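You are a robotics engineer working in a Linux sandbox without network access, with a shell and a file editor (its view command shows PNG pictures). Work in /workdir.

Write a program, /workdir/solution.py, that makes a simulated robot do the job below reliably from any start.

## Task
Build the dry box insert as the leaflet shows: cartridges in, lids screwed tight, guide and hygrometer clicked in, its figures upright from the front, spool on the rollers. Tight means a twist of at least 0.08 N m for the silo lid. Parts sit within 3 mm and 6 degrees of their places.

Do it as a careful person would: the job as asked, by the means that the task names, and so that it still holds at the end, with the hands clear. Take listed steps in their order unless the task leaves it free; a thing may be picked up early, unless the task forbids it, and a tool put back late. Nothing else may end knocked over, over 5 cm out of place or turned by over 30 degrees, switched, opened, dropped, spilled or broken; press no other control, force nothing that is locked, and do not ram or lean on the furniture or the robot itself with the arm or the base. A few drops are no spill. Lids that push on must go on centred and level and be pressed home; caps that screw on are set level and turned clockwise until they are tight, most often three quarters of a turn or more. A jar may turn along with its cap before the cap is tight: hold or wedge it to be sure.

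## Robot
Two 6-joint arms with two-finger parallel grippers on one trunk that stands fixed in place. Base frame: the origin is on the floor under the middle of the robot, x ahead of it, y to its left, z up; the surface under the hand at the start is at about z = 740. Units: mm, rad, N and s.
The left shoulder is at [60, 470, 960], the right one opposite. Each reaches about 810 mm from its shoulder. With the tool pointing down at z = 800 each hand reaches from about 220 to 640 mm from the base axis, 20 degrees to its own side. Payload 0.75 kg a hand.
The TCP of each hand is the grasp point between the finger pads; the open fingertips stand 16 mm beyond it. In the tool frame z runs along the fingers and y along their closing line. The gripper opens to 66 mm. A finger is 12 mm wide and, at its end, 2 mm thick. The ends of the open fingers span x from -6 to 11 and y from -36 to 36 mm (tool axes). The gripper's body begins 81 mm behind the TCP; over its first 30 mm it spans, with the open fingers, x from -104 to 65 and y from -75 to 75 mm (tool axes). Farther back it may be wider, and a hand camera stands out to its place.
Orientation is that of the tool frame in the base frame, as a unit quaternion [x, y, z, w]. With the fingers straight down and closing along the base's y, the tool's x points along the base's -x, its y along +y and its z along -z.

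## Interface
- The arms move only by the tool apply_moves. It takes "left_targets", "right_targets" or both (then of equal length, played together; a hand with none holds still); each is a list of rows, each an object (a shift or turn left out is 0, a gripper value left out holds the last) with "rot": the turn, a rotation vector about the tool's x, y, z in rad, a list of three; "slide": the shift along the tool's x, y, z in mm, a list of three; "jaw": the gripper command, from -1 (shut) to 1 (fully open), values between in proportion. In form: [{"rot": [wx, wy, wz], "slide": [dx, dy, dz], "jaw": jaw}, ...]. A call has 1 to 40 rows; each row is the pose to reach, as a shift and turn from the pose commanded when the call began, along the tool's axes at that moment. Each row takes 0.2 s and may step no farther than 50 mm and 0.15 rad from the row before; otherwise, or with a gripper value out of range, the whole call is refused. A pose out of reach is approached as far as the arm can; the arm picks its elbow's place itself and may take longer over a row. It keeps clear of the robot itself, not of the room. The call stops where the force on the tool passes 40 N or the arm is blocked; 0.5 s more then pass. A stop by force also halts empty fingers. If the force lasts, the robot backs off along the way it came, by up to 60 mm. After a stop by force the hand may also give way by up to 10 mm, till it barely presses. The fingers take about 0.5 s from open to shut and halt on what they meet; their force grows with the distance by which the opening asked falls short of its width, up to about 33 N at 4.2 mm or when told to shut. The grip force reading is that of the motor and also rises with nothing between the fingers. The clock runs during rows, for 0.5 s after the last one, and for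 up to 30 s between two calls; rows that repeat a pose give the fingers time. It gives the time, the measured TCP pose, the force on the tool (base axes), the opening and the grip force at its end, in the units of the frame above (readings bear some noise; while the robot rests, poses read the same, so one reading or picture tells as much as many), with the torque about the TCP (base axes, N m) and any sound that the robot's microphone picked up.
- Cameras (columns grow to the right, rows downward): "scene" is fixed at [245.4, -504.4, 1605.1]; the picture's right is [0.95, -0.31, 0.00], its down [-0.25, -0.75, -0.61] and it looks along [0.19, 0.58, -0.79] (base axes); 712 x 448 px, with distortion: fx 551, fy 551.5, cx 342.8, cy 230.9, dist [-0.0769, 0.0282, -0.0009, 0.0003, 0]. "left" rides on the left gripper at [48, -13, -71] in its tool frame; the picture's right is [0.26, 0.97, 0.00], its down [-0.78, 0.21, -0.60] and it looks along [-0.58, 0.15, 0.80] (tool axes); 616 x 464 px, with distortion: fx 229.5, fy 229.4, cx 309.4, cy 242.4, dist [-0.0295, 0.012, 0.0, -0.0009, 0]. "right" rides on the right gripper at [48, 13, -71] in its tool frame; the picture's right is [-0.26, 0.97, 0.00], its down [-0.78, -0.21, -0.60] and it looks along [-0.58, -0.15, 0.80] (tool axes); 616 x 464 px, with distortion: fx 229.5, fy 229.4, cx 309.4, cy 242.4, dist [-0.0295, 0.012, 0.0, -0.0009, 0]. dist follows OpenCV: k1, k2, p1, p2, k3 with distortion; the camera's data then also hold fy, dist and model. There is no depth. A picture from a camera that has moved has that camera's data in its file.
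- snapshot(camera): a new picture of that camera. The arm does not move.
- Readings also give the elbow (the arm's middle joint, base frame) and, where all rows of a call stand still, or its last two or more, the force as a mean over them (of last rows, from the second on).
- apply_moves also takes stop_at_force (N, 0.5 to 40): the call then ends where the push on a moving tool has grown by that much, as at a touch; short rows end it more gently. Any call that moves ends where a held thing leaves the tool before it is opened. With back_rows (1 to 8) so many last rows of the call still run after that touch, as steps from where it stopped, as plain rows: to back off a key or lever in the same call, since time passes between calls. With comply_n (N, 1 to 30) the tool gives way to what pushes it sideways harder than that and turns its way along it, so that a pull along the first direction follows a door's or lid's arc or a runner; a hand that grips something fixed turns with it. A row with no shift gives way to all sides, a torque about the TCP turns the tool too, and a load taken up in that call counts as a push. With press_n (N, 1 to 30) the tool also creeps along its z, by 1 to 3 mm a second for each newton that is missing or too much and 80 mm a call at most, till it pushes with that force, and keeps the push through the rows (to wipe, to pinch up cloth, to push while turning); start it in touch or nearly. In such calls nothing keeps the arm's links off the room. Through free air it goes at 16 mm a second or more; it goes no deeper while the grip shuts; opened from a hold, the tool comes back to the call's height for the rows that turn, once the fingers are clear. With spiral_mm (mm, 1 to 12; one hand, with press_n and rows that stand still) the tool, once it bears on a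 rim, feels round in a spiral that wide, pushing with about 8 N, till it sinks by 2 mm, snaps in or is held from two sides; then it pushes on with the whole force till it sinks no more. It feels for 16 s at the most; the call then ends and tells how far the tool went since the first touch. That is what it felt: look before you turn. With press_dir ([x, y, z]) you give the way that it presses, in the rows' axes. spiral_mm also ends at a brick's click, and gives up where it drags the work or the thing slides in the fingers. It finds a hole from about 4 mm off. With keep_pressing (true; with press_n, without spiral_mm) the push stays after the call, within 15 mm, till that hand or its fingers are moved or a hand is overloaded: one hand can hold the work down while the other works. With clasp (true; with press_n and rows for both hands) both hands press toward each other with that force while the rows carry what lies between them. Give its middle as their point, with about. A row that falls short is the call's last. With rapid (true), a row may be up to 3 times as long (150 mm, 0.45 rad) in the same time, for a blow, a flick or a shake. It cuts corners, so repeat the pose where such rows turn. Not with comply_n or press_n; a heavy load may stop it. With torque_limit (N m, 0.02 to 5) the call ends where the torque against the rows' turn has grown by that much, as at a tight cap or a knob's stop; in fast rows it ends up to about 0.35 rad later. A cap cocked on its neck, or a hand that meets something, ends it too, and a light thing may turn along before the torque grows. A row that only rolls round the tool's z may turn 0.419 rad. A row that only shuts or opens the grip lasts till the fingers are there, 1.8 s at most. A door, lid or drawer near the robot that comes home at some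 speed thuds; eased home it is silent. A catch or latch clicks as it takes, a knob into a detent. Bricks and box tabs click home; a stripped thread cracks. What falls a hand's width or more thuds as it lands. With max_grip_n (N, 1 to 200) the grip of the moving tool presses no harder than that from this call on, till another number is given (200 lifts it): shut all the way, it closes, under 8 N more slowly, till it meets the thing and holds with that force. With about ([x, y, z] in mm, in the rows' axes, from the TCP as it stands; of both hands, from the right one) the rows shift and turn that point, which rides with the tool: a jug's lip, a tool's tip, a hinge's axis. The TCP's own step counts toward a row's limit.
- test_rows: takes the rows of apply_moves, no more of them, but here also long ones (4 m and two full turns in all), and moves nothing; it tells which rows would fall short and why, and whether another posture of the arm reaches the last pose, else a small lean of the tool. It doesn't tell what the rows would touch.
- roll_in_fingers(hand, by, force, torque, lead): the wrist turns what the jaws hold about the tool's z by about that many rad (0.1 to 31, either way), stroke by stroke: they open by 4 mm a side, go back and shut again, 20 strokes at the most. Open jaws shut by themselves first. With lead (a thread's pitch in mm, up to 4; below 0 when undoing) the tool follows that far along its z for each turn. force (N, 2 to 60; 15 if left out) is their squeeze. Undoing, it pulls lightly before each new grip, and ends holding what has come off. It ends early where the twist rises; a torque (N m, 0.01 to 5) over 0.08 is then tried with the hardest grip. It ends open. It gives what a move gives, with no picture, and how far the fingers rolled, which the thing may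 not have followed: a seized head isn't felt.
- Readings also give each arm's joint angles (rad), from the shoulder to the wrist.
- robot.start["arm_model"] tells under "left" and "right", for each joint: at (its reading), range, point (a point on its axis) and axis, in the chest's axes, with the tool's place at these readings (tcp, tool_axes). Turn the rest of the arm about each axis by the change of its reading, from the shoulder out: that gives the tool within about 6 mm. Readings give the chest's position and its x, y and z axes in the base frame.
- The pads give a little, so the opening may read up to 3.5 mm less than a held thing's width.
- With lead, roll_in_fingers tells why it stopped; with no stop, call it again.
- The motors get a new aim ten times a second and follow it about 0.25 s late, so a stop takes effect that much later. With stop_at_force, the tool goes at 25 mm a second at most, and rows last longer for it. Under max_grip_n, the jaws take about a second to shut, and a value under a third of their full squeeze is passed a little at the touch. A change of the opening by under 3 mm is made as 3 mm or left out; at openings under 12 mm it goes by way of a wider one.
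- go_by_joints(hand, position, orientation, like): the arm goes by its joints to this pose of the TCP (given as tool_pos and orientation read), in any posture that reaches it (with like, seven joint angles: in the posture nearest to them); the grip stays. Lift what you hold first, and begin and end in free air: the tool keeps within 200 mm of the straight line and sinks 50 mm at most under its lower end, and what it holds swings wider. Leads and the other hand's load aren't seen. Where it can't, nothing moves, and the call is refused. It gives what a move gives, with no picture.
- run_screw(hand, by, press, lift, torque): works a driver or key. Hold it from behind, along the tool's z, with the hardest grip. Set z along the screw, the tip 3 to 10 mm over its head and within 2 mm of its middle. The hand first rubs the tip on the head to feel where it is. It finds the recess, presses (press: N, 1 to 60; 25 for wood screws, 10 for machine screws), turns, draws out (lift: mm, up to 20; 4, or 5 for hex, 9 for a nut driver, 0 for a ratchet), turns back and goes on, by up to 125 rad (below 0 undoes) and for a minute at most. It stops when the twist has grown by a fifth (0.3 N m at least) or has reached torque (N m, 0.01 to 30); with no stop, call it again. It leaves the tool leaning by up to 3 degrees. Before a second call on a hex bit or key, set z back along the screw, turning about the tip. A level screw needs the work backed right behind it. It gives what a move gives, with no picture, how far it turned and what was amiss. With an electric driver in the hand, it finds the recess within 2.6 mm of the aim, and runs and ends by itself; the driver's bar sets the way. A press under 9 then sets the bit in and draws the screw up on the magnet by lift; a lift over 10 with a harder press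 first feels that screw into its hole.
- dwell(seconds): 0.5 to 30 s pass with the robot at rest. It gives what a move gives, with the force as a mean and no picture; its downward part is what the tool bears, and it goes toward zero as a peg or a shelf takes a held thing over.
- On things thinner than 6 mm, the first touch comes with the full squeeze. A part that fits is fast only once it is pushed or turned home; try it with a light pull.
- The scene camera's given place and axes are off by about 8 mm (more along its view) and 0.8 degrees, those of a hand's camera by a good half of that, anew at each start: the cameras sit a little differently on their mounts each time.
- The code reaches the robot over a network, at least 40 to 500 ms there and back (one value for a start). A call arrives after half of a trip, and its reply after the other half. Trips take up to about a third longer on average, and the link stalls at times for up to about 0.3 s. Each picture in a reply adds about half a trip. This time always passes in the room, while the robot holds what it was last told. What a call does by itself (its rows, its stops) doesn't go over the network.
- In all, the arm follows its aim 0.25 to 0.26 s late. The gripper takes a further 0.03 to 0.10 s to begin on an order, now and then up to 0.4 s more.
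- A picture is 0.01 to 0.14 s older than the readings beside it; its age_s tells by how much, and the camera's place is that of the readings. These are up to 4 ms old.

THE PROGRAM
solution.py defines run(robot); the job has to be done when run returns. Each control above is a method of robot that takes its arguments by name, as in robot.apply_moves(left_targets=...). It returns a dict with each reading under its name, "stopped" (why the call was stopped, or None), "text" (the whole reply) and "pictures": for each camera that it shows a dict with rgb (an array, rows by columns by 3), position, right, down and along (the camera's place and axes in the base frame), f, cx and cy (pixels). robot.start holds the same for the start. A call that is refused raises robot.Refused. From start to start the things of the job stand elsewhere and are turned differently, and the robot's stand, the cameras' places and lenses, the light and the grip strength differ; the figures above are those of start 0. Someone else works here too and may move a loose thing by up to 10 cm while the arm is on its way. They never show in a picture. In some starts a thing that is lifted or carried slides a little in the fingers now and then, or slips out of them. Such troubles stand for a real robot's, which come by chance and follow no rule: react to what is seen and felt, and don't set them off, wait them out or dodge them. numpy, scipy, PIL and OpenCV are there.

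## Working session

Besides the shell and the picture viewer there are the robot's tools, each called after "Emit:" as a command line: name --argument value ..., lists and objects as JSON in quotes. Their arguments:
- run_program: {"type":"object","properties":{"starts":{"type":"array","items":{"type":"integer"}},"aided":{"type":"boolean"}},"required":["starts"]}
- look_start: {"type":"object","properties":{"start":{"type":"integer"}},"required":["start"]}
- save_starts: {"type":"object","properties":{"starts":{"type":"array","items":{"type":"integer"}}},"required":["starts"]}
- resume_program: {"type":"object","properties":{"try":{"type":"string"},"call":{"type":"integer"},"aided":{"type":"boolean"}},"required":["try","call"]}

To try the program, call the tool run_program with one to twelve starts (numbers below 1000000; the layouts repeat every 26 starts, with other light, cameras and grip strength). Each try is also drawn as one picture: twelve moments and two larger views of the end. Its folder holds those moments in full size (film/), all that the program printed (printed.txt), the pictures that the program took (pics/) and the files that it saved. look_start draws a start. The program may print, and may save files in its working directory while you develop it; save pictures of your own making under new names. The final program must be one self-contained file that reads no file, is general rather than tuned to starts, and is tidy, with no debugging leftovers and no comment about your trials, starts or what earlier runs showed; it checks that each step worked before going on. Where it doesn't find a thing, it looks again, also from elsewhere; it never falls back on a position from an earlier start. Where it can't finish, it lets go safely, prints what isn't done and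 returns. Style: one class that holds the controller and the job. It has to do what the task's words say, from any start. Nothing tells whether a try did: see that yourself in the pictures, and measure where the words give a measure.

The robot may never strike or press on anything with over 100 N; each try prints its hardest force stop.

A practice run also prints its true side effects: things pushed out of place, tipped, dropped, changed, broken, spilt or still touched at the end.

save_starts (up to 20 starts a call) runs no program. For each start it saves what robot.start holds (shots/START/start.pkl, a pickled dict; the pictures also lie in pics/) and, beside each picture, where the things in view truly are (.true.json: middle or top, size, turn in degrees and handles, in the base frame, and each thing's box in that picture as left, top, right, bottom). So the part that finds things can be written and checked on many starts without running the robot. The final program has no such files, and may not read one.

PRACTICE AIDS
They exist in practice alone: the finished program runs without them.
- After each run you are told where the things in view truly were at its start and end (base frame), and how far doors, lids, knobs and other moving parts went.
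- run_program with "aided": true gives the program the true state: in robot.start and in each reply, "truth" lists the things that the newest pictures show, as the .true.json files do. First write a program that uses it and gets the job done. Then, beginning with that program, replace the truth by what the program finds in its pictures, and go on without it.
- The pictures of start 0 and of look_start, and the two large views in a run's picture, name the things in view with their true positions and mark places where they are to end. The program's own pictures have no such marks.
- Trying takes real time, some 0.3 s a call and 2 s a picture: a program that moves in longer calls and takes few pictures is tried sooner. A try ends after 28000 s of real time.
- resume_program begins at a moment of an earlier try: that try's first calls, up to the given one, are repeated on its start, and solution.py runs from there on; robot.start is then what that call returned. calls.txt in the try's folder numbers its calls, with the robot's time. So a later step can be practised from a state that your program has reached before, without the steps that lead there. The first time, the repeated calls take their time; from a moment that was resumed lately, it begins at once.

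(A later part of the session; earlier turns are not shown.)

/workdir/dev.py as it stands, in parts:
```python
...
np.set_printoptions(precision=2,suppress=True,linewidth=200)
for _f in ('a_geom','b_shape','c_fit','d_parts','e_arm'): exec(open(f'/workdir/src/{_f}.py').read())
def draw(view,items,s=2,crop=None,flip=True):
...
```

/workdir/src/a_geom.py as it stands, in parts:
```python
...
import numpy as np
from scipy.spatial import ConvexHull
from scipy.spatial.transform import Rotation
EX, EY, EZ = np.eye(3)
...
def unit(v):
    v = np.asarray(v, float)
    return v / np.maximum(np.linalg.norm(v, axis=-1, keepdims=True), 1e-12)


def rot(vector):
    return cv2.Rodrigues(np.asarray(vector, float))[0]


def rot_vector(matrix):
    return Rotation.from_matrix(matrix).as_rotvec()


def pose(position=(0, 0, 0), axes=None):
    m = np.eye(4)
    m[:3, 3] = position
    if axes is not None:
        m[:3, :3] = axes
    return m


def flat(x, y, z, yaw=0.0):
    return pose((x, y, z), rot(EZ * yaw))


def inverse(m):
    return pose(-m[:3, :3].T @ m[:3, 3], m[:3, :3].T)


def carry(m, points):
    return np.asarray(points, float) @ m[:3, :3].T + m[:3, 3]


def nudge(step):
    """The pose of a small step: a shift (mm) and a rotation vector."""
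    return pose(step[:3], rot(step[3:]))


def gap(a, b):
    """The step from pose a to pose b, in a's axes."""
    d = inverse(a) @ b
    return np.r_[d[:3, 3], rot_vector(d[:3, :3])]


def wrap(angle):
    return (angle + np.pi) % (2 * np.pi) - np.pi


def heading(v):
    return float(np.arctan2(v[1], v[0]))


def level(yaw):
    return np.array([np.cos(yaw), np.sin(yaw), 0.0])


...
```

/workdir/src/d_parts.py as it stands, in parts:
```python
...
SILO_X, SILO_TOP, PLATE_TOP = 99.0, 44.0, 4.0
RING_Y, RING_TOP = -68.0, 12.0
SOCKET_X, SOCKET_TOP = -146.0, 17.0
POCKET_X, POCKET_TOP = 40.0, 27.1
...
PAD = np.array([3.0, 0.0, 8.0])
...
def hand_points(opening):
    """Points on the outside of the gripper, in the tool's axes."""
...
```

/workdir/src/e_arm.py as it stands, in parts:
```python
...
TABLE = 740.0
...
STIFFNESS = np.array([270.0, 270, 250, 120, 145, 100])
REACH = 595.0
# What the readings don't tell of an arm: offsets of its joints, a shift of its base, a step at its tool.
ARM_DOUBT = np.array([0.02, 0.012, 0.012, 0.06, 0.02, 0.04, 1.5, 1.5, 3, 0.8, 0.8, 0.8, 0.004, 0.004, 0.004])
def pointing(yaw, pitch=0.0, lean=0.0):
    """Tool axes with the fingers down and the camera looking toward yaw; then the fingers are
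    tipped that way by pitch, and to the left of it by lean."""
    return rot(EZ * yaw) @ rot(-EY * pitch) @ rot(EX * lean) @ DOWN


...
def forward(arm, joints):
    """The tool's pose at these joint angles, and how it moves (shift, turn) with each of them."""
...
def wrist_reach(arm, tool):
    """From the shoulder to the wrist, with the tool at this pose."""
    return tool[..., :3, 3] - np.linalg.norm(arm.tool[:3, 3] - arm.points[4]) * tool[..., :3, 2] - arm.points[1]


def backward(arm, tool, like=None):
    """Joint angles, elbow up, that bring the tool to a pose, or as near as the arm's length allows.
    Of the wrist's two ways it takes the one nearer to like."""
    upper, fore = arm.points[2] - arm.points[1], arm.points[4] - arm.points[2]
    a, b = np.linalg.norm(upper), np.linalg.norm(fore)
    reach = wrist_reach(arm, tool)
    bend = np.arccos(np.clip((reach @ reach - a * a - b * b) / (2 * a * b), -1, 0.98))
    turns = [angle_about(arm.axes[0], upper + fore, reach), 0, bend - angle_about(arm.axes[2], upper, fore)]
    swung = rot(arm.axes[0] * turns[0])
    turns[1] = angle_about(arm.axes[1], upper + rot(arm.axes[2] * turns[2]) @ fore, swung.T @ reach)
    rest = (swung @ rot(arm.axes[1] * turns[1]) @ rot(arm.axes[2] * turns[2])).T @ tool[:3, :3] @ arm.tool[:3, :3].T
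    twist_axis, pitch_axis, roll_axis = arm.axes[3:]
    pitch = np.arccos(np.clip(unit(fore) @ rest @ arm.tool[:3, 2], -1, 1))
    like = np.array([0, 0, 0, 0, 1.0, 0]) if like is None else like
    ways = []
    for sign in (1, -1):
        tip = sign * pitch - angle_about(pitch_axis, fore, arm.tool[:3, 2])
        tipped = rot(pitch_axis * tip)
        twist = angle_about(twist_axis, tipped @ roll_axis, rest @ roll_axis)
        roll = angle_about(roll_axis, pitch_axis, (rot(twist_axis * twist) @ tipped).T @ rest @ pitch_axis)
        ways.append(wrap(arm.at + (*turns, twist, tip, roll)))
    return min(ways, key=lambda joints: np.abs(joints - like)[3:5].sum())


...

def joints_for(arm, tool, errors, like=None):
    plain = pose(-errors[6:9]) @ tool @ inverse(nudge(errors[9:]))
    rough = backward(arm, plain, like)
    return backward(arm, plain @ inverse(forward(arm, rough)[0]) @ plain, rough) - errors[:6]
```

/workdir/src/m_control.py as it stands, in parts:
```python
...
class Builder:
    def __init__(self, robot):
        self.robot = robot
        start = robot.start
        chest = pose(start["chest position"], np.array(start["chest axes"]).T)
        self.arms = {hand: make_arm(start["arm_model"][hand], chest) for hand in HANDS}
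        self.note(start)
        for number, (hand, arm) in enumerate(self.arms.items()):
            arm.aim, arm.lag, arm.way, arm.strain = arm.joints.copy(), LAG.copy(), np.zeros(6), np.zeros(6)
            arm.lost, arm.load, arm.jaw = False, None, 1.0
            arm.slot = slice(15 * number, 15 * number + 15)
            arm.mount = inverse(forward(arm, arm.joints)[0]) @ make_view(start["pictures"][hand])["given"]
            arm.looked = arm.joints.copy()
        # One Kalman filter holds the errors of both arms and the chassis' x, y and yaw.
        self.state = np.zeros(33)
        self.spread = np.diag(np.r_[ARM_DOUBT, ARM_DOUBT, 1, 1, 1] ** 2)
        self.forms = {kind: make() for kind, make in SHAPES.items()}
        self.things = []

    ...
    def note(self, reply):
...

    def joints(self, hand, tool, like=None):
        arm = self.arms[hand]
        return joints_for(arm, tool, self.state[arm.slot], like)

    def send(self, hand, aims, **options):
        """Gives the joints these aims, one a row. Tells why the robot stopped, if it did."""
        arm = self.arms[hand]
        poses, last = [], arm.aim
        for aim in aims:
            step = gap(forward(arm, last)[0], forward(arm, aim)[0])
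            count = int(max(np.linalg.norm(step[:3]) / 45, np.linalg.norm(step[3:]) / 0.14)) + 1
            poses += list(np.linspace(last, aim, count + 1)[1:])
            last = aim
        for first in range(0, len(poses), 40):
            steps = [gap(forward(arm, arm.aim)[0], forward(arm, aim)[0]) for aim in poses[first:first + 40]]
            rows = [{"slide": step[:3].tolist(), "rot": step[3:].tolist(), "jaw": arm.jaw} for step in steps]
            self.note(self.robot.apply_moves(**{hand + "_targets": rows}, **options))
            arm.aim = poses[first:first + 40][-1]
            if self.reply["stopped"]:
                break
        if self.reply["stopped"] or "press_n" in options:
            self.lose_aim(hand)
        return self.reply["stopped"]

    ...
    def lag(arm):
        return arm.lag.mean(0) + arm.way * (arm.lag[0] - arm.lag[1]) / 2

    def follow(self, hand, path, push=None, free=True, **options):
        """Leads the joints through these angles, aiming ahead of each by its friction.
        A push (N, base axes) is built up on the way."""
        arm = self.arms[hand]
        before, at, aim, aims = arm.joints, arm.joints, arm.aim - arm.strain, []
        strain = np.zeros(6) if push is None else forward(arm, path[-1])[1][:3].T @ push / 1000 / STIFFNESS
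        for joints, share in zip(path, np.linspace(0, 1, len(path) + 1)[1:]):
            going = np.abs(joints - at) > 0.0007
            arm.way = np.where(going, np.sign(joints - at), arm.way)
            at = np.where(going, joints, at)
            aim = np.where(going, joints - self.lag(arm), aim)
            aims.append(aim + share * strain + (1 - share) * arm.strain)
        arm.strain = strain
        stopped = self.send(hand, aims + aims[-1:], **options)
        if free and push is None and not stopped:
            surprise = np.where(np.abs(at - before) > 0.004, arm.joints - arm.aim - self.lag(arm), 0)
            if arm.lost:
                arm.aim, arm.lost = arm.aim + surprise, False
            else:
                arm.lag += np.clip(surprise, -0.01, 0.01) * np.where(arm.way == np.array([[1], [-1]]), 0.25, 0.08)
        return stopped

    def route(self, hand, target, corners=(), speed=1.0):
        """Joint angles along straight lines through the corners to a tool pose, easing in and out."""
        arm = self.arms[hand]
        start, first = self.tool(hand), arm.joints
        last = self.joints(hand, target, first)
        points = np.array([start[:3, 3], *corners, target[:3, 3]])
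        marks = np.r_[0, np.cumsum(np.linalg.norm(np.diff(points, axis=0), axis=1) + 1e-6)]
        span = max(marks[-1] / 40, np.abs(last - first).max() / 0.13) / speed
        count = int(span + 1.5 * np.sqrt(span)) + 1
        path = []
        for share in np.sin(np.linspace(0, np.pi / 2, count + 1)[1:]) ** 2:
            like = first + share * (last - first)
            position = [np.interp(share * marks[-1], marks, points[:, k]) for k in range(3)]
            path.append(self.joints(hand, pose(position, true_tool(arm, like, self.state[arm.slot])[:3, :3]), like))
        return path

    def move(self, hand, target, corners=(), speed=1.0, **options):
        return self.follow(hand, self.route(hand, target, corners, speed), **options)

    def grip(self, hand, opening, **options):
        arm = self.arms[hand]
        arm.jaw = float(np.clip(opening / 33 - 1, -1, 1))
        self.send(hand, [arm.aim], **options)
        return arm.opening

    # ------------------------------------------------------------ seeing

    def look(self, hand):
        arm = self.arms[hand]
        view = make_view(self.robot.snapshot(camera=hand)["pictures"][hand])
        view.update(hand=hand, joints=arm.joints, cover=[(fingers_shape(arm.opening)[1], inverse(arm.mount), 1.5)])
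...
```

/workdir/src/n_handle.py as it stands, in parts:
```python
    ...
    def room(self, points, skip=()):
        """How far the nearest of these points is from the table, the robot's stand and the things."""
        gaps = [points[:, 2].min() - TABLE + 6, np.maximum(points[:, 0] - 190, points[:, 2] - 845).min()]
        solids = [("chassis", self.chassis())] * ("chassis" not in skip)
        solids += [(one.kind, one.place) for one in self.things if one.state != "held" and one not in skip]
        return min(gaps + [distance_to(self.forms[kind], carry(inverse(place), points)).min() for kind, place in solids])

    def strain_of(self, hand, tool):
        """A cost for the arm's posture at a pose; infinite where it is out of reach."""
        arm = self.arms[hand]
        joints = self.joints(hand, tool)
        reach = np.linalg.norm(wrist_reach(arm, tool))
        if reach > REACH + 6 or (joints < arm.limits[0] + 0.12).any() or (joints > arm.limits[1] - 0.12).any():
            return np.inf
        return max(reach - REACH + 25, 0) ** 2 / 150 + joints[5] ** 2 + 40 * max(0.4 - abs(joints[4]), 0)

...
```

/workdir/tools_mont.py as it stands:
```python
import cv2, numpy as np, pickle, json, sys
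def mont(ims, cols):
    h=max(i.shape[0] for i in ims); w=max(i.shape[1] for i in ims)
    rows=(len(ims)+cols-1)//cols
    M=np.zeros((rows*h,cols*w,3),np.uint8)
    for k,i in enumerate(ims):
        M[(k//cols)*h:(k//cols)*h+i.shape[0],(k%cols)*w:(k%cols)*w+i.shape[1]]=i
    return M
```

```bash
cd /workdir
python3 - <<'EOF'
p='src/e_arm.py'; s=open(p).read()
s=s.replace('''def backward(arm, tool, like=None):
    """Joint angles, elbow up, that bring the tool to a pose, or as near as the arm's length allows.
    Of the wrist's two ways it takes the one nearer to like."""''','''def backward(arm, tool):
    """Joint angles that bring the tool to a pose, or as near as the arm's length allows,
    with the elbow up and the forearm twisted the least."""''')
s=s.replace("    like = np.array([0, 0, 0, 0, 1.0, 0]) if like is None else like\n","")
s=s.replace("np.abs(joints - like)[3:5].sum())","abs(joints[3]))")
s=s.replace("def joints_for(arm, tool, errors, like=None):","def joints_for(arm, tool, errors):")
s=s.replace('''    rough = backward(arm, plain, like)
    return backward(arm, plain @ inverse(forward(arm, rough)[0]) @ plain, rough) - errors[:6]''','''    return backward(arm, plain @ inverse(forward(arm, backward(arm, plain))[0]) @ plain) - errors[:6]''')
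s=s.replace("REACH = 595.0\n","REACH = 592.0\nJOINT_MARGINS = np.array([0.1, 0.015, 0.1, 0.2, 0.12, 0.2])\n")
open(p,'w').write(s)

p='src/m_control.py'; s=open(p).read()
s=s.replace('''    def joints(self, hand, tool, like=None):
        arm = self.arms[hand]
        return joints_for(arm, tool, self.state[arm.slot], like)''','''    def joints(self, hand, tool):
        arm = self.arms[hand]
        return joints_for(arm, tool, self.state[arm.slot])''')
a=s.index('    def route('); b=s.index('    def grip(')
s=s[:a]+'''    def route(self, hand, target, corners=(), speed=1.0):
        """Tool poses along straight lines through the corners to a pose, easing in and out. The tool
        turns about the vertical in the sense that its roll joint allows."""
        arm = self.arms[hand]
        start = self.tool(hand)
        change = self.joints(hand, target) - arm.joints
        spin = sum(forward(arm, arm.joints + share * change)[1][5] @ change for share in (0.1, 0.3, 0.5, 0.7, 0.9)) / 5
        turn = target[:3, :3] @ start[:3, :3].T
        yaw = spin + wrap(np.arctan2(turn[1, 0] - turn[0, 1], turn[0, 0] + turn[1, 1]) - spin)
        tilt = rot_vector(rot(-EZ * yaw) @ turn)
        points = np.array([start[:3, 3], *corners, target[:3, 3]])
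        marks = np.r_[0, np.cumsum(np.linalg.norm(np.diff(points, axis=0), axis=1) + 1e-6)]
        span = max(marks[-1] / 40, np.hypot(yaw, np.linalg.norm(tilt)) / 0.13) / speed
        shares = np.sin(np.linspace(0, np.pi / 2, int(span + 1.5 * np.sqrt(span)) + 2)[1:]) ** 2
        return [pose([np.interp(share * marks[-1], marks, points[:, k]) for k in range(3)],
                     rot(EZ * yaw * share) @ rot(tilt * share) @ start[:3, :3]) for share in shares]

    def move(self, hand, target, corners=(), speed=1.0, **options):
        return self.follow(hand, self.route(hand, target, corners, speed), **options)

    def swing(self, hand, target):
        """Goes to a pose by the joints, as is needed where the wrist has to bend the other way."""
        arm = self.arms[hand]
        joints = self.joints(hand, target)
        tool = forward(arm, joints)[0]
        self.note(self.robot.go_by_joints(hand=hand, position=tool[:3, 3].tolist(), like=np.insert(joints, 2, 0).tolist(),
                                          orientation=Rotation.from_matrix(tool[:3, :3]).as_quat().tolist()))
        arm.aim, arm.strain, arm.way, arm.lost = joints, np.zeros(6), np.zeros(6), False

'''+s[b:]
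s=s.replace('''    def follow(self, hand, path, push=None, free=True, **options):
        """Leads the joints through these angles, aiming ahead of each by its friction.
        A push (N, base axes) is built up on the way."""
        arm = self.arms[hand]
        before, at, aim, aims = arm.joints, arm.joints, arm.aim - arm.strain, []
        strain = np.zeros(6) if push is None else forward(arm, path[-1])[1][:3].T @ push / 1000 / STIFFNESS
''','''    def follow(self, hand, tools, push=0.0, free=True, **options):
        """Leads the tool through these poses, aiming ahead of each joint by its friction and its load.
        A downward push (N) is built up on the way."""
        arm = self.arms[hand]
        path = [self.joints(hand, tool) for tool in tools]
        before, at, aim, aims = arm.joints, arm.joints, arm.aim - arm.strain, []
        strain = forward(arm, path[-1])[1][2] * (arm.weight - push) / 1000 / STIFFNESS
''')
s=s.replace('''        if free and push is None and not stopped:
            surprise = np.where(np.abs(at - before) > 0.004, arm.joints - arm.aim - self.lag(arm), 0)''','''        if free and not push and not stopped:
            surprise = np.where(np.abs(at - before) > 0.004, arm.joints - arm.aim + strain - self.lag(arm), 0)''')
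s=s.replace("arm.lost, arm.load, arm.jaw = False, None, 1.0","arm.lost, arm.load, arm.held, arm.weight, arm.jaw = False, None, None, 0.0, 1.0")
# subdivide rows in tool poses
s=s.replace('''        poses, last = [], arm.aim
        for aim in aims:
            step = gap(forward(arm, last)[0], forward(arm, aim)[0])
            count = int(max(np.linalg.norm(step[:3]) / 45, np.linalg.norm(step[3:]) / 0.14)) + 1
            poses += list(np.linspace(last, aim, count + 1)[1:])
            last = aim
        for first in range(0, len(poses), 40):
            steps = [gap(forward(arm, arm.aim)[0], forward(arm, aim)[0]) for aim in poses[first:first + 40]]
            rows = [{"slide": step[:3].tolist(), "rot": step[3:].tolist(), "jaw": arm.jaw} for step in steps]
            self.note(self.robot.apply_moves(**{hand + "_targets": rows}, **options))
            arm.aim = poses[first:first + 40][-1]
            if self.reply["stopped"]:
                break
''','''        poses = [forward(arm, arm.aim)[0]]
        for aim in aims:
            step = gap(poses[-1], forward(arm, aim)[0])
            count = int(max(np.linalg.norm(step[:3]) / 48, np.linalg.norm(step[3:]) / 0.14)) + 1
            poses += [poses[-1] @ nudge(step * k / count) for k in range(1, count + 1)]
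        for first in range(0, len(poses) - 1, 40):
            steps = [gap(poses[first], one) for one in poses[first + 1:first + 41]]
            rows = [{"slide": step[:3].tolist(), "rot": step[3:].tolist(), "jaw": arm.jaw} for step in steps]
            self.note(self.robot.apply_moves(**{hand + "_targets": rows}, **options))
            if self.reply["stopped"]:
                break
        arm.aim = aims[-1]
''')
open(p,'w').write(s)

p='src/n_handle.py'; s=open(p).read()
a=s.index('    def strain_of(')
s=s[:a]+'''    def effort(self, hand, tool, reach_limit=REACH):
        """A cost for the arm's posture at a pose; infinite where it can't take it."""
        arm = self.arms[hand]
        reach = np.linalg.norm(wrist_reach(arm, tool))
        if reach > reach_limit:
            return np.inf
        joints = self.joints(hand, tool)
        if (np.minimum(joints - arm.limits[0], arm.limits[1] - joints) < JOINT_MARGINS).any() or abs(joints[4]) < 0.25:
            return np.inf
        return max(reach - 560, 0) ** 2 / 200 + 0.5 * joints[5] ** 2 + 20 * max(0.5 - abs(joints[4]), 0)

    def travel(self, hand, target):
        """Takes the hand and its load to a pose, rising as far as the things on the way ask."""
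        arm = self.arms[hand]
        if arm.joints[4] * self.joints(hand, target)[4] < 0:
            self.move(hand, pose((*self.tool(hand)[:2, 3], max(self.tool(hand)[2, 3], 980)), self.tool(hand)[:3, :3]))
            self.swing(hand, pose((*target[:2, 3], max(target[2, 3], 1000)), target[:3, :3]))
        points = hand_points(max(arm.opening, 33 * (arm.jaw + 1)))
        if arm.load:
            points = np.vstack([points, carry(arm.held, self.forms[arm.load.kind]["edges"][::4, :3])])
        start = self.tool(hand)
        enough = min(14, *(self.room(carry(end, points)) - 2 for end in (start, target)))
        for rise in (None, 0, 15, 30, 50, 75, 100, 140):
            top = max(start[2, 3], target[2, 3]) + (rise or 0)
            corners = [] if rise is None else [(*end[:2, 3], top) for end in (start, target)]
            if self.room(np.vstack([carry(tool, points) for tool in self.route(hand, target, corners, 0.5)])) > enough:
                break
        return self.move(hand, target, corners, 0.7 if arm.load else 1.0)
'''
open(p,'w').write(s)
EOF
cat > src/f_plan.py <<'EOF'


# ---------------------------------------------------------------- where the chassis can stand

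def chassis_gaps(stands, discs):
    """For rows of x, y and yaw: how far the chassis' plate keeps from discs (x, y, radius) and
    from the ends of the room that it has on the table."""
    x, y, yaw = stands.T
    cos, sin = np.cos(yaw), np.sin(yaw)
    corners = np.array([x + u * cos - v * sin
                        for u, v in ((-158, -40), (-158, 40), (121, -40), (121, 40), (-26, -94), (26, -94))])
    gaps = [corners.min(0) - 195, 720 - corners.max(0)]
    for cx, cy, radius in discs:
        u, v = (cx - x) * cos + (cy - y) * sin, (cy - y) * cos - (cx - x) * sin
        for middle_u, middle_v, half_u, half_v in ((-18.5, 0, 141.5, 42), (0, -48, 28, 48)):
            du, dv = np.abs(u - middle_u) - half_u, np.abs(v - middle_v) - half_v
            gaps.append(np.hypot(np.maximum(du, 0), np.maximum(dv, 0)) + np.minimum(np.maximum(du, dv), 0) - radius)
    return np.min(gaps, 0)


def stand_poses(stands):
    places = np.tile(np.eye(4), (len(stands), 1, 1))
    places[:, :3, :3] = Rotation.from_rotvec(stands[:, 2:] * EZ).as_matrix()
    places[:, :3, 3] = np.c_[stands[:, :2], np.full(len(stands), TABLE)]
    return places


def spare_reach(arm, tools):
    """How much of the arm's length is left at these tool poses. The wrist has to keep off the robot's
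    stand, and the fingers must not point back at the shoulder."""
    reach = wrist_reach(arm, tools)
    wrist = reach + arm.points[1]
    outward = (unit(reach[..., :2]) * tools[..., :2, 2]).sum(-1)
    return np.min([REACH - np.linalg.norm(reach, axis=-1), 200 * (outward + 0.12),
                   np.maximum(wrist[..., 0] - 290, wrist[..., 2] - 910)], 0)


def cheapest_way(start, toll, price):
    """The way of the chassis over a grid of x, y and yaw to the stand with the least price plus
    cost of getting there. toll and price are functions of rows of stands."""
    steps = np.array([15.0, 15.0, np.radians(10)])
    lows, highs = np.minimum((230, -300), start[:2]), np.maximum((640, 260), start[:2])
    before, after = (np.ceil(np.abs(end - start[:2]) / steps[:2]).astype(int) for end in (lows, highs))
    size = (*(before + after + 1), 36)
    cells = np.indices(size).reshape(3, -1).T
    stands = start + (cells - (*before, 0)) * steps
    tolls, links = toll(stands), []
    for move in np.indices((3, 3, 3)).reshape(3, -1).T[14:] - 1:
        other = cells + move
        inside = np.flatnonzero(((other >= 0) & (other < size))[:, :2].all(1))
        other = np.ravel_multi_index(other[inside].T, size, mode="wrap")
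        links.append((np.linalg.norm(move * (15, 15, 20)) * (tolls[inside] + tolls[other]) / 2, inside, other))
    lengths, inside, other = (np.concatenate(part) for part in zip(*links))
    costs, came_from = dijkstra(coo_matrix((lengths, (inside, other)), (len(cells),) * 2), directed=False,
                                indices=np.ravel_multi_index((*before, 0), size), return_predecessors=True)
    way = [int(np.argmin(costs + price(stands)))]
    while came_from[way[-1]] >= 0:
        way.append(came_from[way[-1]])
    way = stands[way[::-1]]
    way[:, 2] = np.unwrap(way[:, 2])
    way[1:-1] = (way[:-2] + 2 * way[1:-1] + way[2:]) / 4
    return way
EOF
sed -i 's/^from scipy.spatial import ConvexHull/from scipy.sparse import coo_matrix\nfrom scipy.sparse.csgraph import dijkstra\nfrom scipy.spatial import ConvexHull/' src/a_geom.py
cat > src/g_kinds.py <<'EOF'


# ---------------------------------------------------------------- what goes where
# For each kind of part, in the leaflet's order: its seats in the chassis, the height above a seat from
# which it is lowered, its width in the grip, how far the fingers open for it, and its radius on the table.

AXLE = np.array([[0.0, 1, 0], [0, 0, 1], [1, 0, 0]])
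KINDS = {
    "roller": SimpleNamespace(seats=[pose((x, 0, 20), AXLE) for x in (-POCKET_X, POCKET_X)],
                              drop=32, width=22.3, wide=40, radius=38, weight=0.3),
    "cartridge": SimpleNamespace(seats=[pose((x, 0, PLATE_TOP)) for x in (-SILO_X, SILO_X)],
                                 drop=55, width=28.7, wide=52, radius=15, weight=0.3),
    "lid": SimpleNamespace(seats=[pose((x, 0, 36)) for x in (-SILO_X, SILO_X)],
                           drop=38, width=46.5, wide=66, radius=24, weight=0.2),
    "hygrometer": SimpleNamespace(seats=[pose((0, RING_Y, PLATE_TOP))],
                                  drop=24, width=41, wide=62, radius=21, weight=0.2),
    "guide": SimpleNamespace(seats=[pose((SOCKET_X, 0, PLATE_TOP))],
                             drop=28, width=19.5, wide=40, radius=12, weight=0.2),
    "spool": SimpleNamespace(seats=[pose((0, 0, 91), AXLE)], drop=30, width=42, wide=62, radius=72, weight=2.8),
}
GRIP_HEIGHTS = {"cartridge": 48.0, "lid": 18.0, "hygrometer": 18.0, "guide": 58.0}


def twins(kind):
    """The turns of a part that leave it as it is, as far as the job goes."""
    if kind == "hygrometer":
        return [np.eye(4)]
    spins = [flat(0, 0, 0, angle) for angle in np.radians(np.arange(0, 360, 180 if kind == "guide" else 10))]
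    return spins + [pose(axes=rot(EX * np.pi)) @ spin for spin in spins if kind in ("roller", "spool")]


def grasps(kind, place):
    """Tool poses that grip a part at this place, each with a cost."""
    centre, out = place[:3, 3], []
    if kind == "spool":
        for yaw in heading(place[:3, 2]) + np.array([0, np.pi]):
            for skew in np.radians([0, -8, 8, -16, 16]):
                for roll in (-np.pi / 2, np.pi / 2):
                    axes = pointing(yaw + skew, np.pi / 2) @ rot(EZ * roll)
                    out.append((pose(centre + 46 * EZ - 4 * level(yaw), axes) @ pose((-PAD[0], 0, 0)), 60 * abs(skew)))
    elif kind == "roller":
        for yaw in heading(place[:3, 2]) + np.array([0, np.pi]):
            for lean in np.radians([0, -10, 10, -20, 20, -30, 30]):
                out.append((pose(centre, pointing(yaw, 0, lean)) @ pose(-PAD), 10 * abs(lean)))
    else:
        yaws = heading(place[:3, 0]) + np.radians(np.arange(0, 360, 180 if kind == "guide" else 15))
        for yaw in yaws:
            for pitch in np.radians([0, 10, 20, 30, 40]):
                out.append((pose(centre + EZ * GRIP_HEIGHTS[kind], pointing(yaw, pitch)) @ pose(-PAD),
                            (20 + 10 * pitch) * (pitch > 0)))
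    return out
EOF
sed -i "s/'d_parts','e_arm')/'d_parts','e_arm','f_plan','g_kinds')/" dev.py
```

```text
(no output)
```

```bash
cd /workdir; ls -la . src x runs; wc -l src/*.py
```

```text
.:
total 208
drwxr-xr-x  9 agent agent  4096 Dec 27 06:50 .
drwxr-xr-x 22 root  root   4096 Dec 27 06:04 ..
-rw-r--r--  1 agent agent   742 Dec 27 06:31 an_edge.py
-rw-r--r--  1 agent agent  1675 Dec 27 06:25 an_err.py
-rw-r--r--  1 agent agent  1958 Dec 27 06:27 an_err2.py
-rw-r--r--  1 agent agent   982 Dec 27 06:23 an_fric.py
-rw-r--r--  1 agent agent   538 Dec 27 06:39 an_k.py
-rw-r--r--  1 agent agent  1355 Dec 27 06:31 an_lay.py
-rw-r--r--  1 agent agent   566 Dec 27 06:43 an_m.py
-rw-r--r--  1 agent agent   597 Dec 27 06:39 an_s.py
-rw-r--r--  1 agent agent   561 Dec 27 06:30 an_top.py
-rw-r--r--  1 agent agent   249 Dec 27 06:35 build.py
-rw-r--r--  1 agent agent  3923 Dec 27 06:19 chassis.pkl
-rw-r--r--  1 agent agent  3717 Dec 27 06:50 dev.py
-rw-r--r--  1 agent agent 31681 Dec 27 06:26 err.pkl
-rw-r--r--  1 agent agent  1220 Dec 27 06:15 kin.py
-rw-r--r--  1 agent agent  3714 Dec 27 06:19 m_chassis.py
-rw-r--r--  1 agent agent  3304 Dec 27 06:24 m_finger.py
-rw-r--r--  1 agent agent  5438 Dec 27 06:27 m_parts.py
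drwxr-xr-x  2 agent agent  4096 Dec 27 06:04 pics
drwxr-xr-x 16 agent agent  4096 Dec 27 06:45 runs
drwxr-xr-x 28 agent agent  4096 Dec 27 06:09 shots
-rw-r--r--  1 agent agent 44184 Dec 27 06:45 solution.py
drwxr-xr-x  2 agent agent  4096 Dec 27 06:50 src
drwxr-xr-x  3 agent agent  4096 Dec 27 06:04 start0
-rw-r--r--  1 agent agent   487 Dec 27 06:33 t_ik.py
-rw-r--r--  1 agent agent   332 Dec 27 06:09 tools_mont.py
drwxr-xr-x  2 agent agent  4096 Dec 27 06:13 v
-rw-r--r--  1 agent agent   199 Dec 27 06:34 v_close.py
-rw-r--r--  1 agent agent  1506 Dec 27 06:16 vis0.py
-rw-r--r--  1 agent agent  1004 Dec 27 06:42 vv.py
drwxr-xr-x  2 agent agent  4096 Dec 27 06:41 x
-rw-r--r--  1 agent agent  2666 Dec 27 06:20 xlib.py

runs:
total 64
drwxr-xr-x 16 agent agent 4096 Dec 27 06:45 .
drwxr-xr-x  9 agent agent 4096 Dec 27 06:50 ..
drwxr-xr-x  3 agent agent 4096 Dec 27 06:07 002_start1
drwxr-xr-x  4 agent agent 4096 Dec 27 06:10 004_start13
drwxr-xr-x  4 agent agent 4096 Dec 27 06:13 005_start13
drwxr-xr-x  4 agent agent 4096 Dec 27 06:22 006_start7
drwxr-xr-x  4 agent agent 4096 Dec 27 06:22 006_start9
drwxr-xr-x  4 agent agent 4096 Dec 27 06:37 007_start7
drwxr-xr-x  4 agent agent 4096 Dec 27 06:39 008_start7
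drwxr-xr-x  4 agent agent 4096 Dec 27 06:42 009_start2
drwxr-xr-x  4 agent agent 4096 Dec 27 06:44 010_start2
drwxr-xr-x  4 agent agent 4096 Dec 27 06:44 010_start25
drwxr-xr-x  4 agent agent 4096 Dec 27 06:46 011_start14
drwxr-xr-x  4 agent agent 4096 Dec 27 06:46 011_start16
drwxr-xr-x  4 agent agent 4096 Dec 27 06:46 011_start2
drwxr-xr-x  4 agent agent 4096 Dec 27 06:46 011_start28

src:
total 68
drwxr-xr-x 2 agent agent  4096 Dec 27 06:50 .
drwxr-xr-x 9 agent agent  4096 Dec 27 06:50 ..
-rw-r--r-- 1 agent agent  1645 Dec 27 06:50 a_geom.py
-rw-r--r-- 1 agent agent  5163 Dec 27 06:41 b_shape.py
-rw-r--r-- 1 agent agent  7555 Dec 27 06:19 c_fit.py
-rw-r--r-- 1 agent agent  7425 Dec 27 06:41 d_parts.py
-rw-r--r-- 1 agent agent  4031 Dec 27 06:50 e_arm.py
-rw-r--r-- 1 agent agent  3280 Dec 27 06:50 f_plan.py
-rw-r--r-- 1 agent agent  2912 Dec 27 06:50 g_kinds.py
-rw-r--r-- 1 agent agent 10328 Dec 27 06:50 m_control.py
-rw-r--r-- 1 agent agent  4325 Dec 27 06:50 n_handle.py

x:
total 24
drwxr-xr-x 2 agent agent 4096 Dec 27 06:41 .
drwxr-xr-x 9 agent agent 4096 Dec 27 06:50 ..
-rw-r--r-- 1 agent agent 3581 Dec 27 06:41 base.py
-rw-r--r-- 1 agent agent 1591 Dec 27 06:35 e1.py
-rw-r--r-- 1 agent agent  664 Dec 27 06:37 e2.py
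-rw-r--r-- 1 agent agent 1218 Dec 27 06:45 e3.py
   75 src/a_geom.py
  107 src/b_shape.py
  138 src/c_fit.py
  129 src/d_parts.py
   82 src/e_arm.py
   62 src/f_plan.py
   51 src/g_kinds.py
  196 src/m_control.py
   73 src/n_handle.py
  913 total
```

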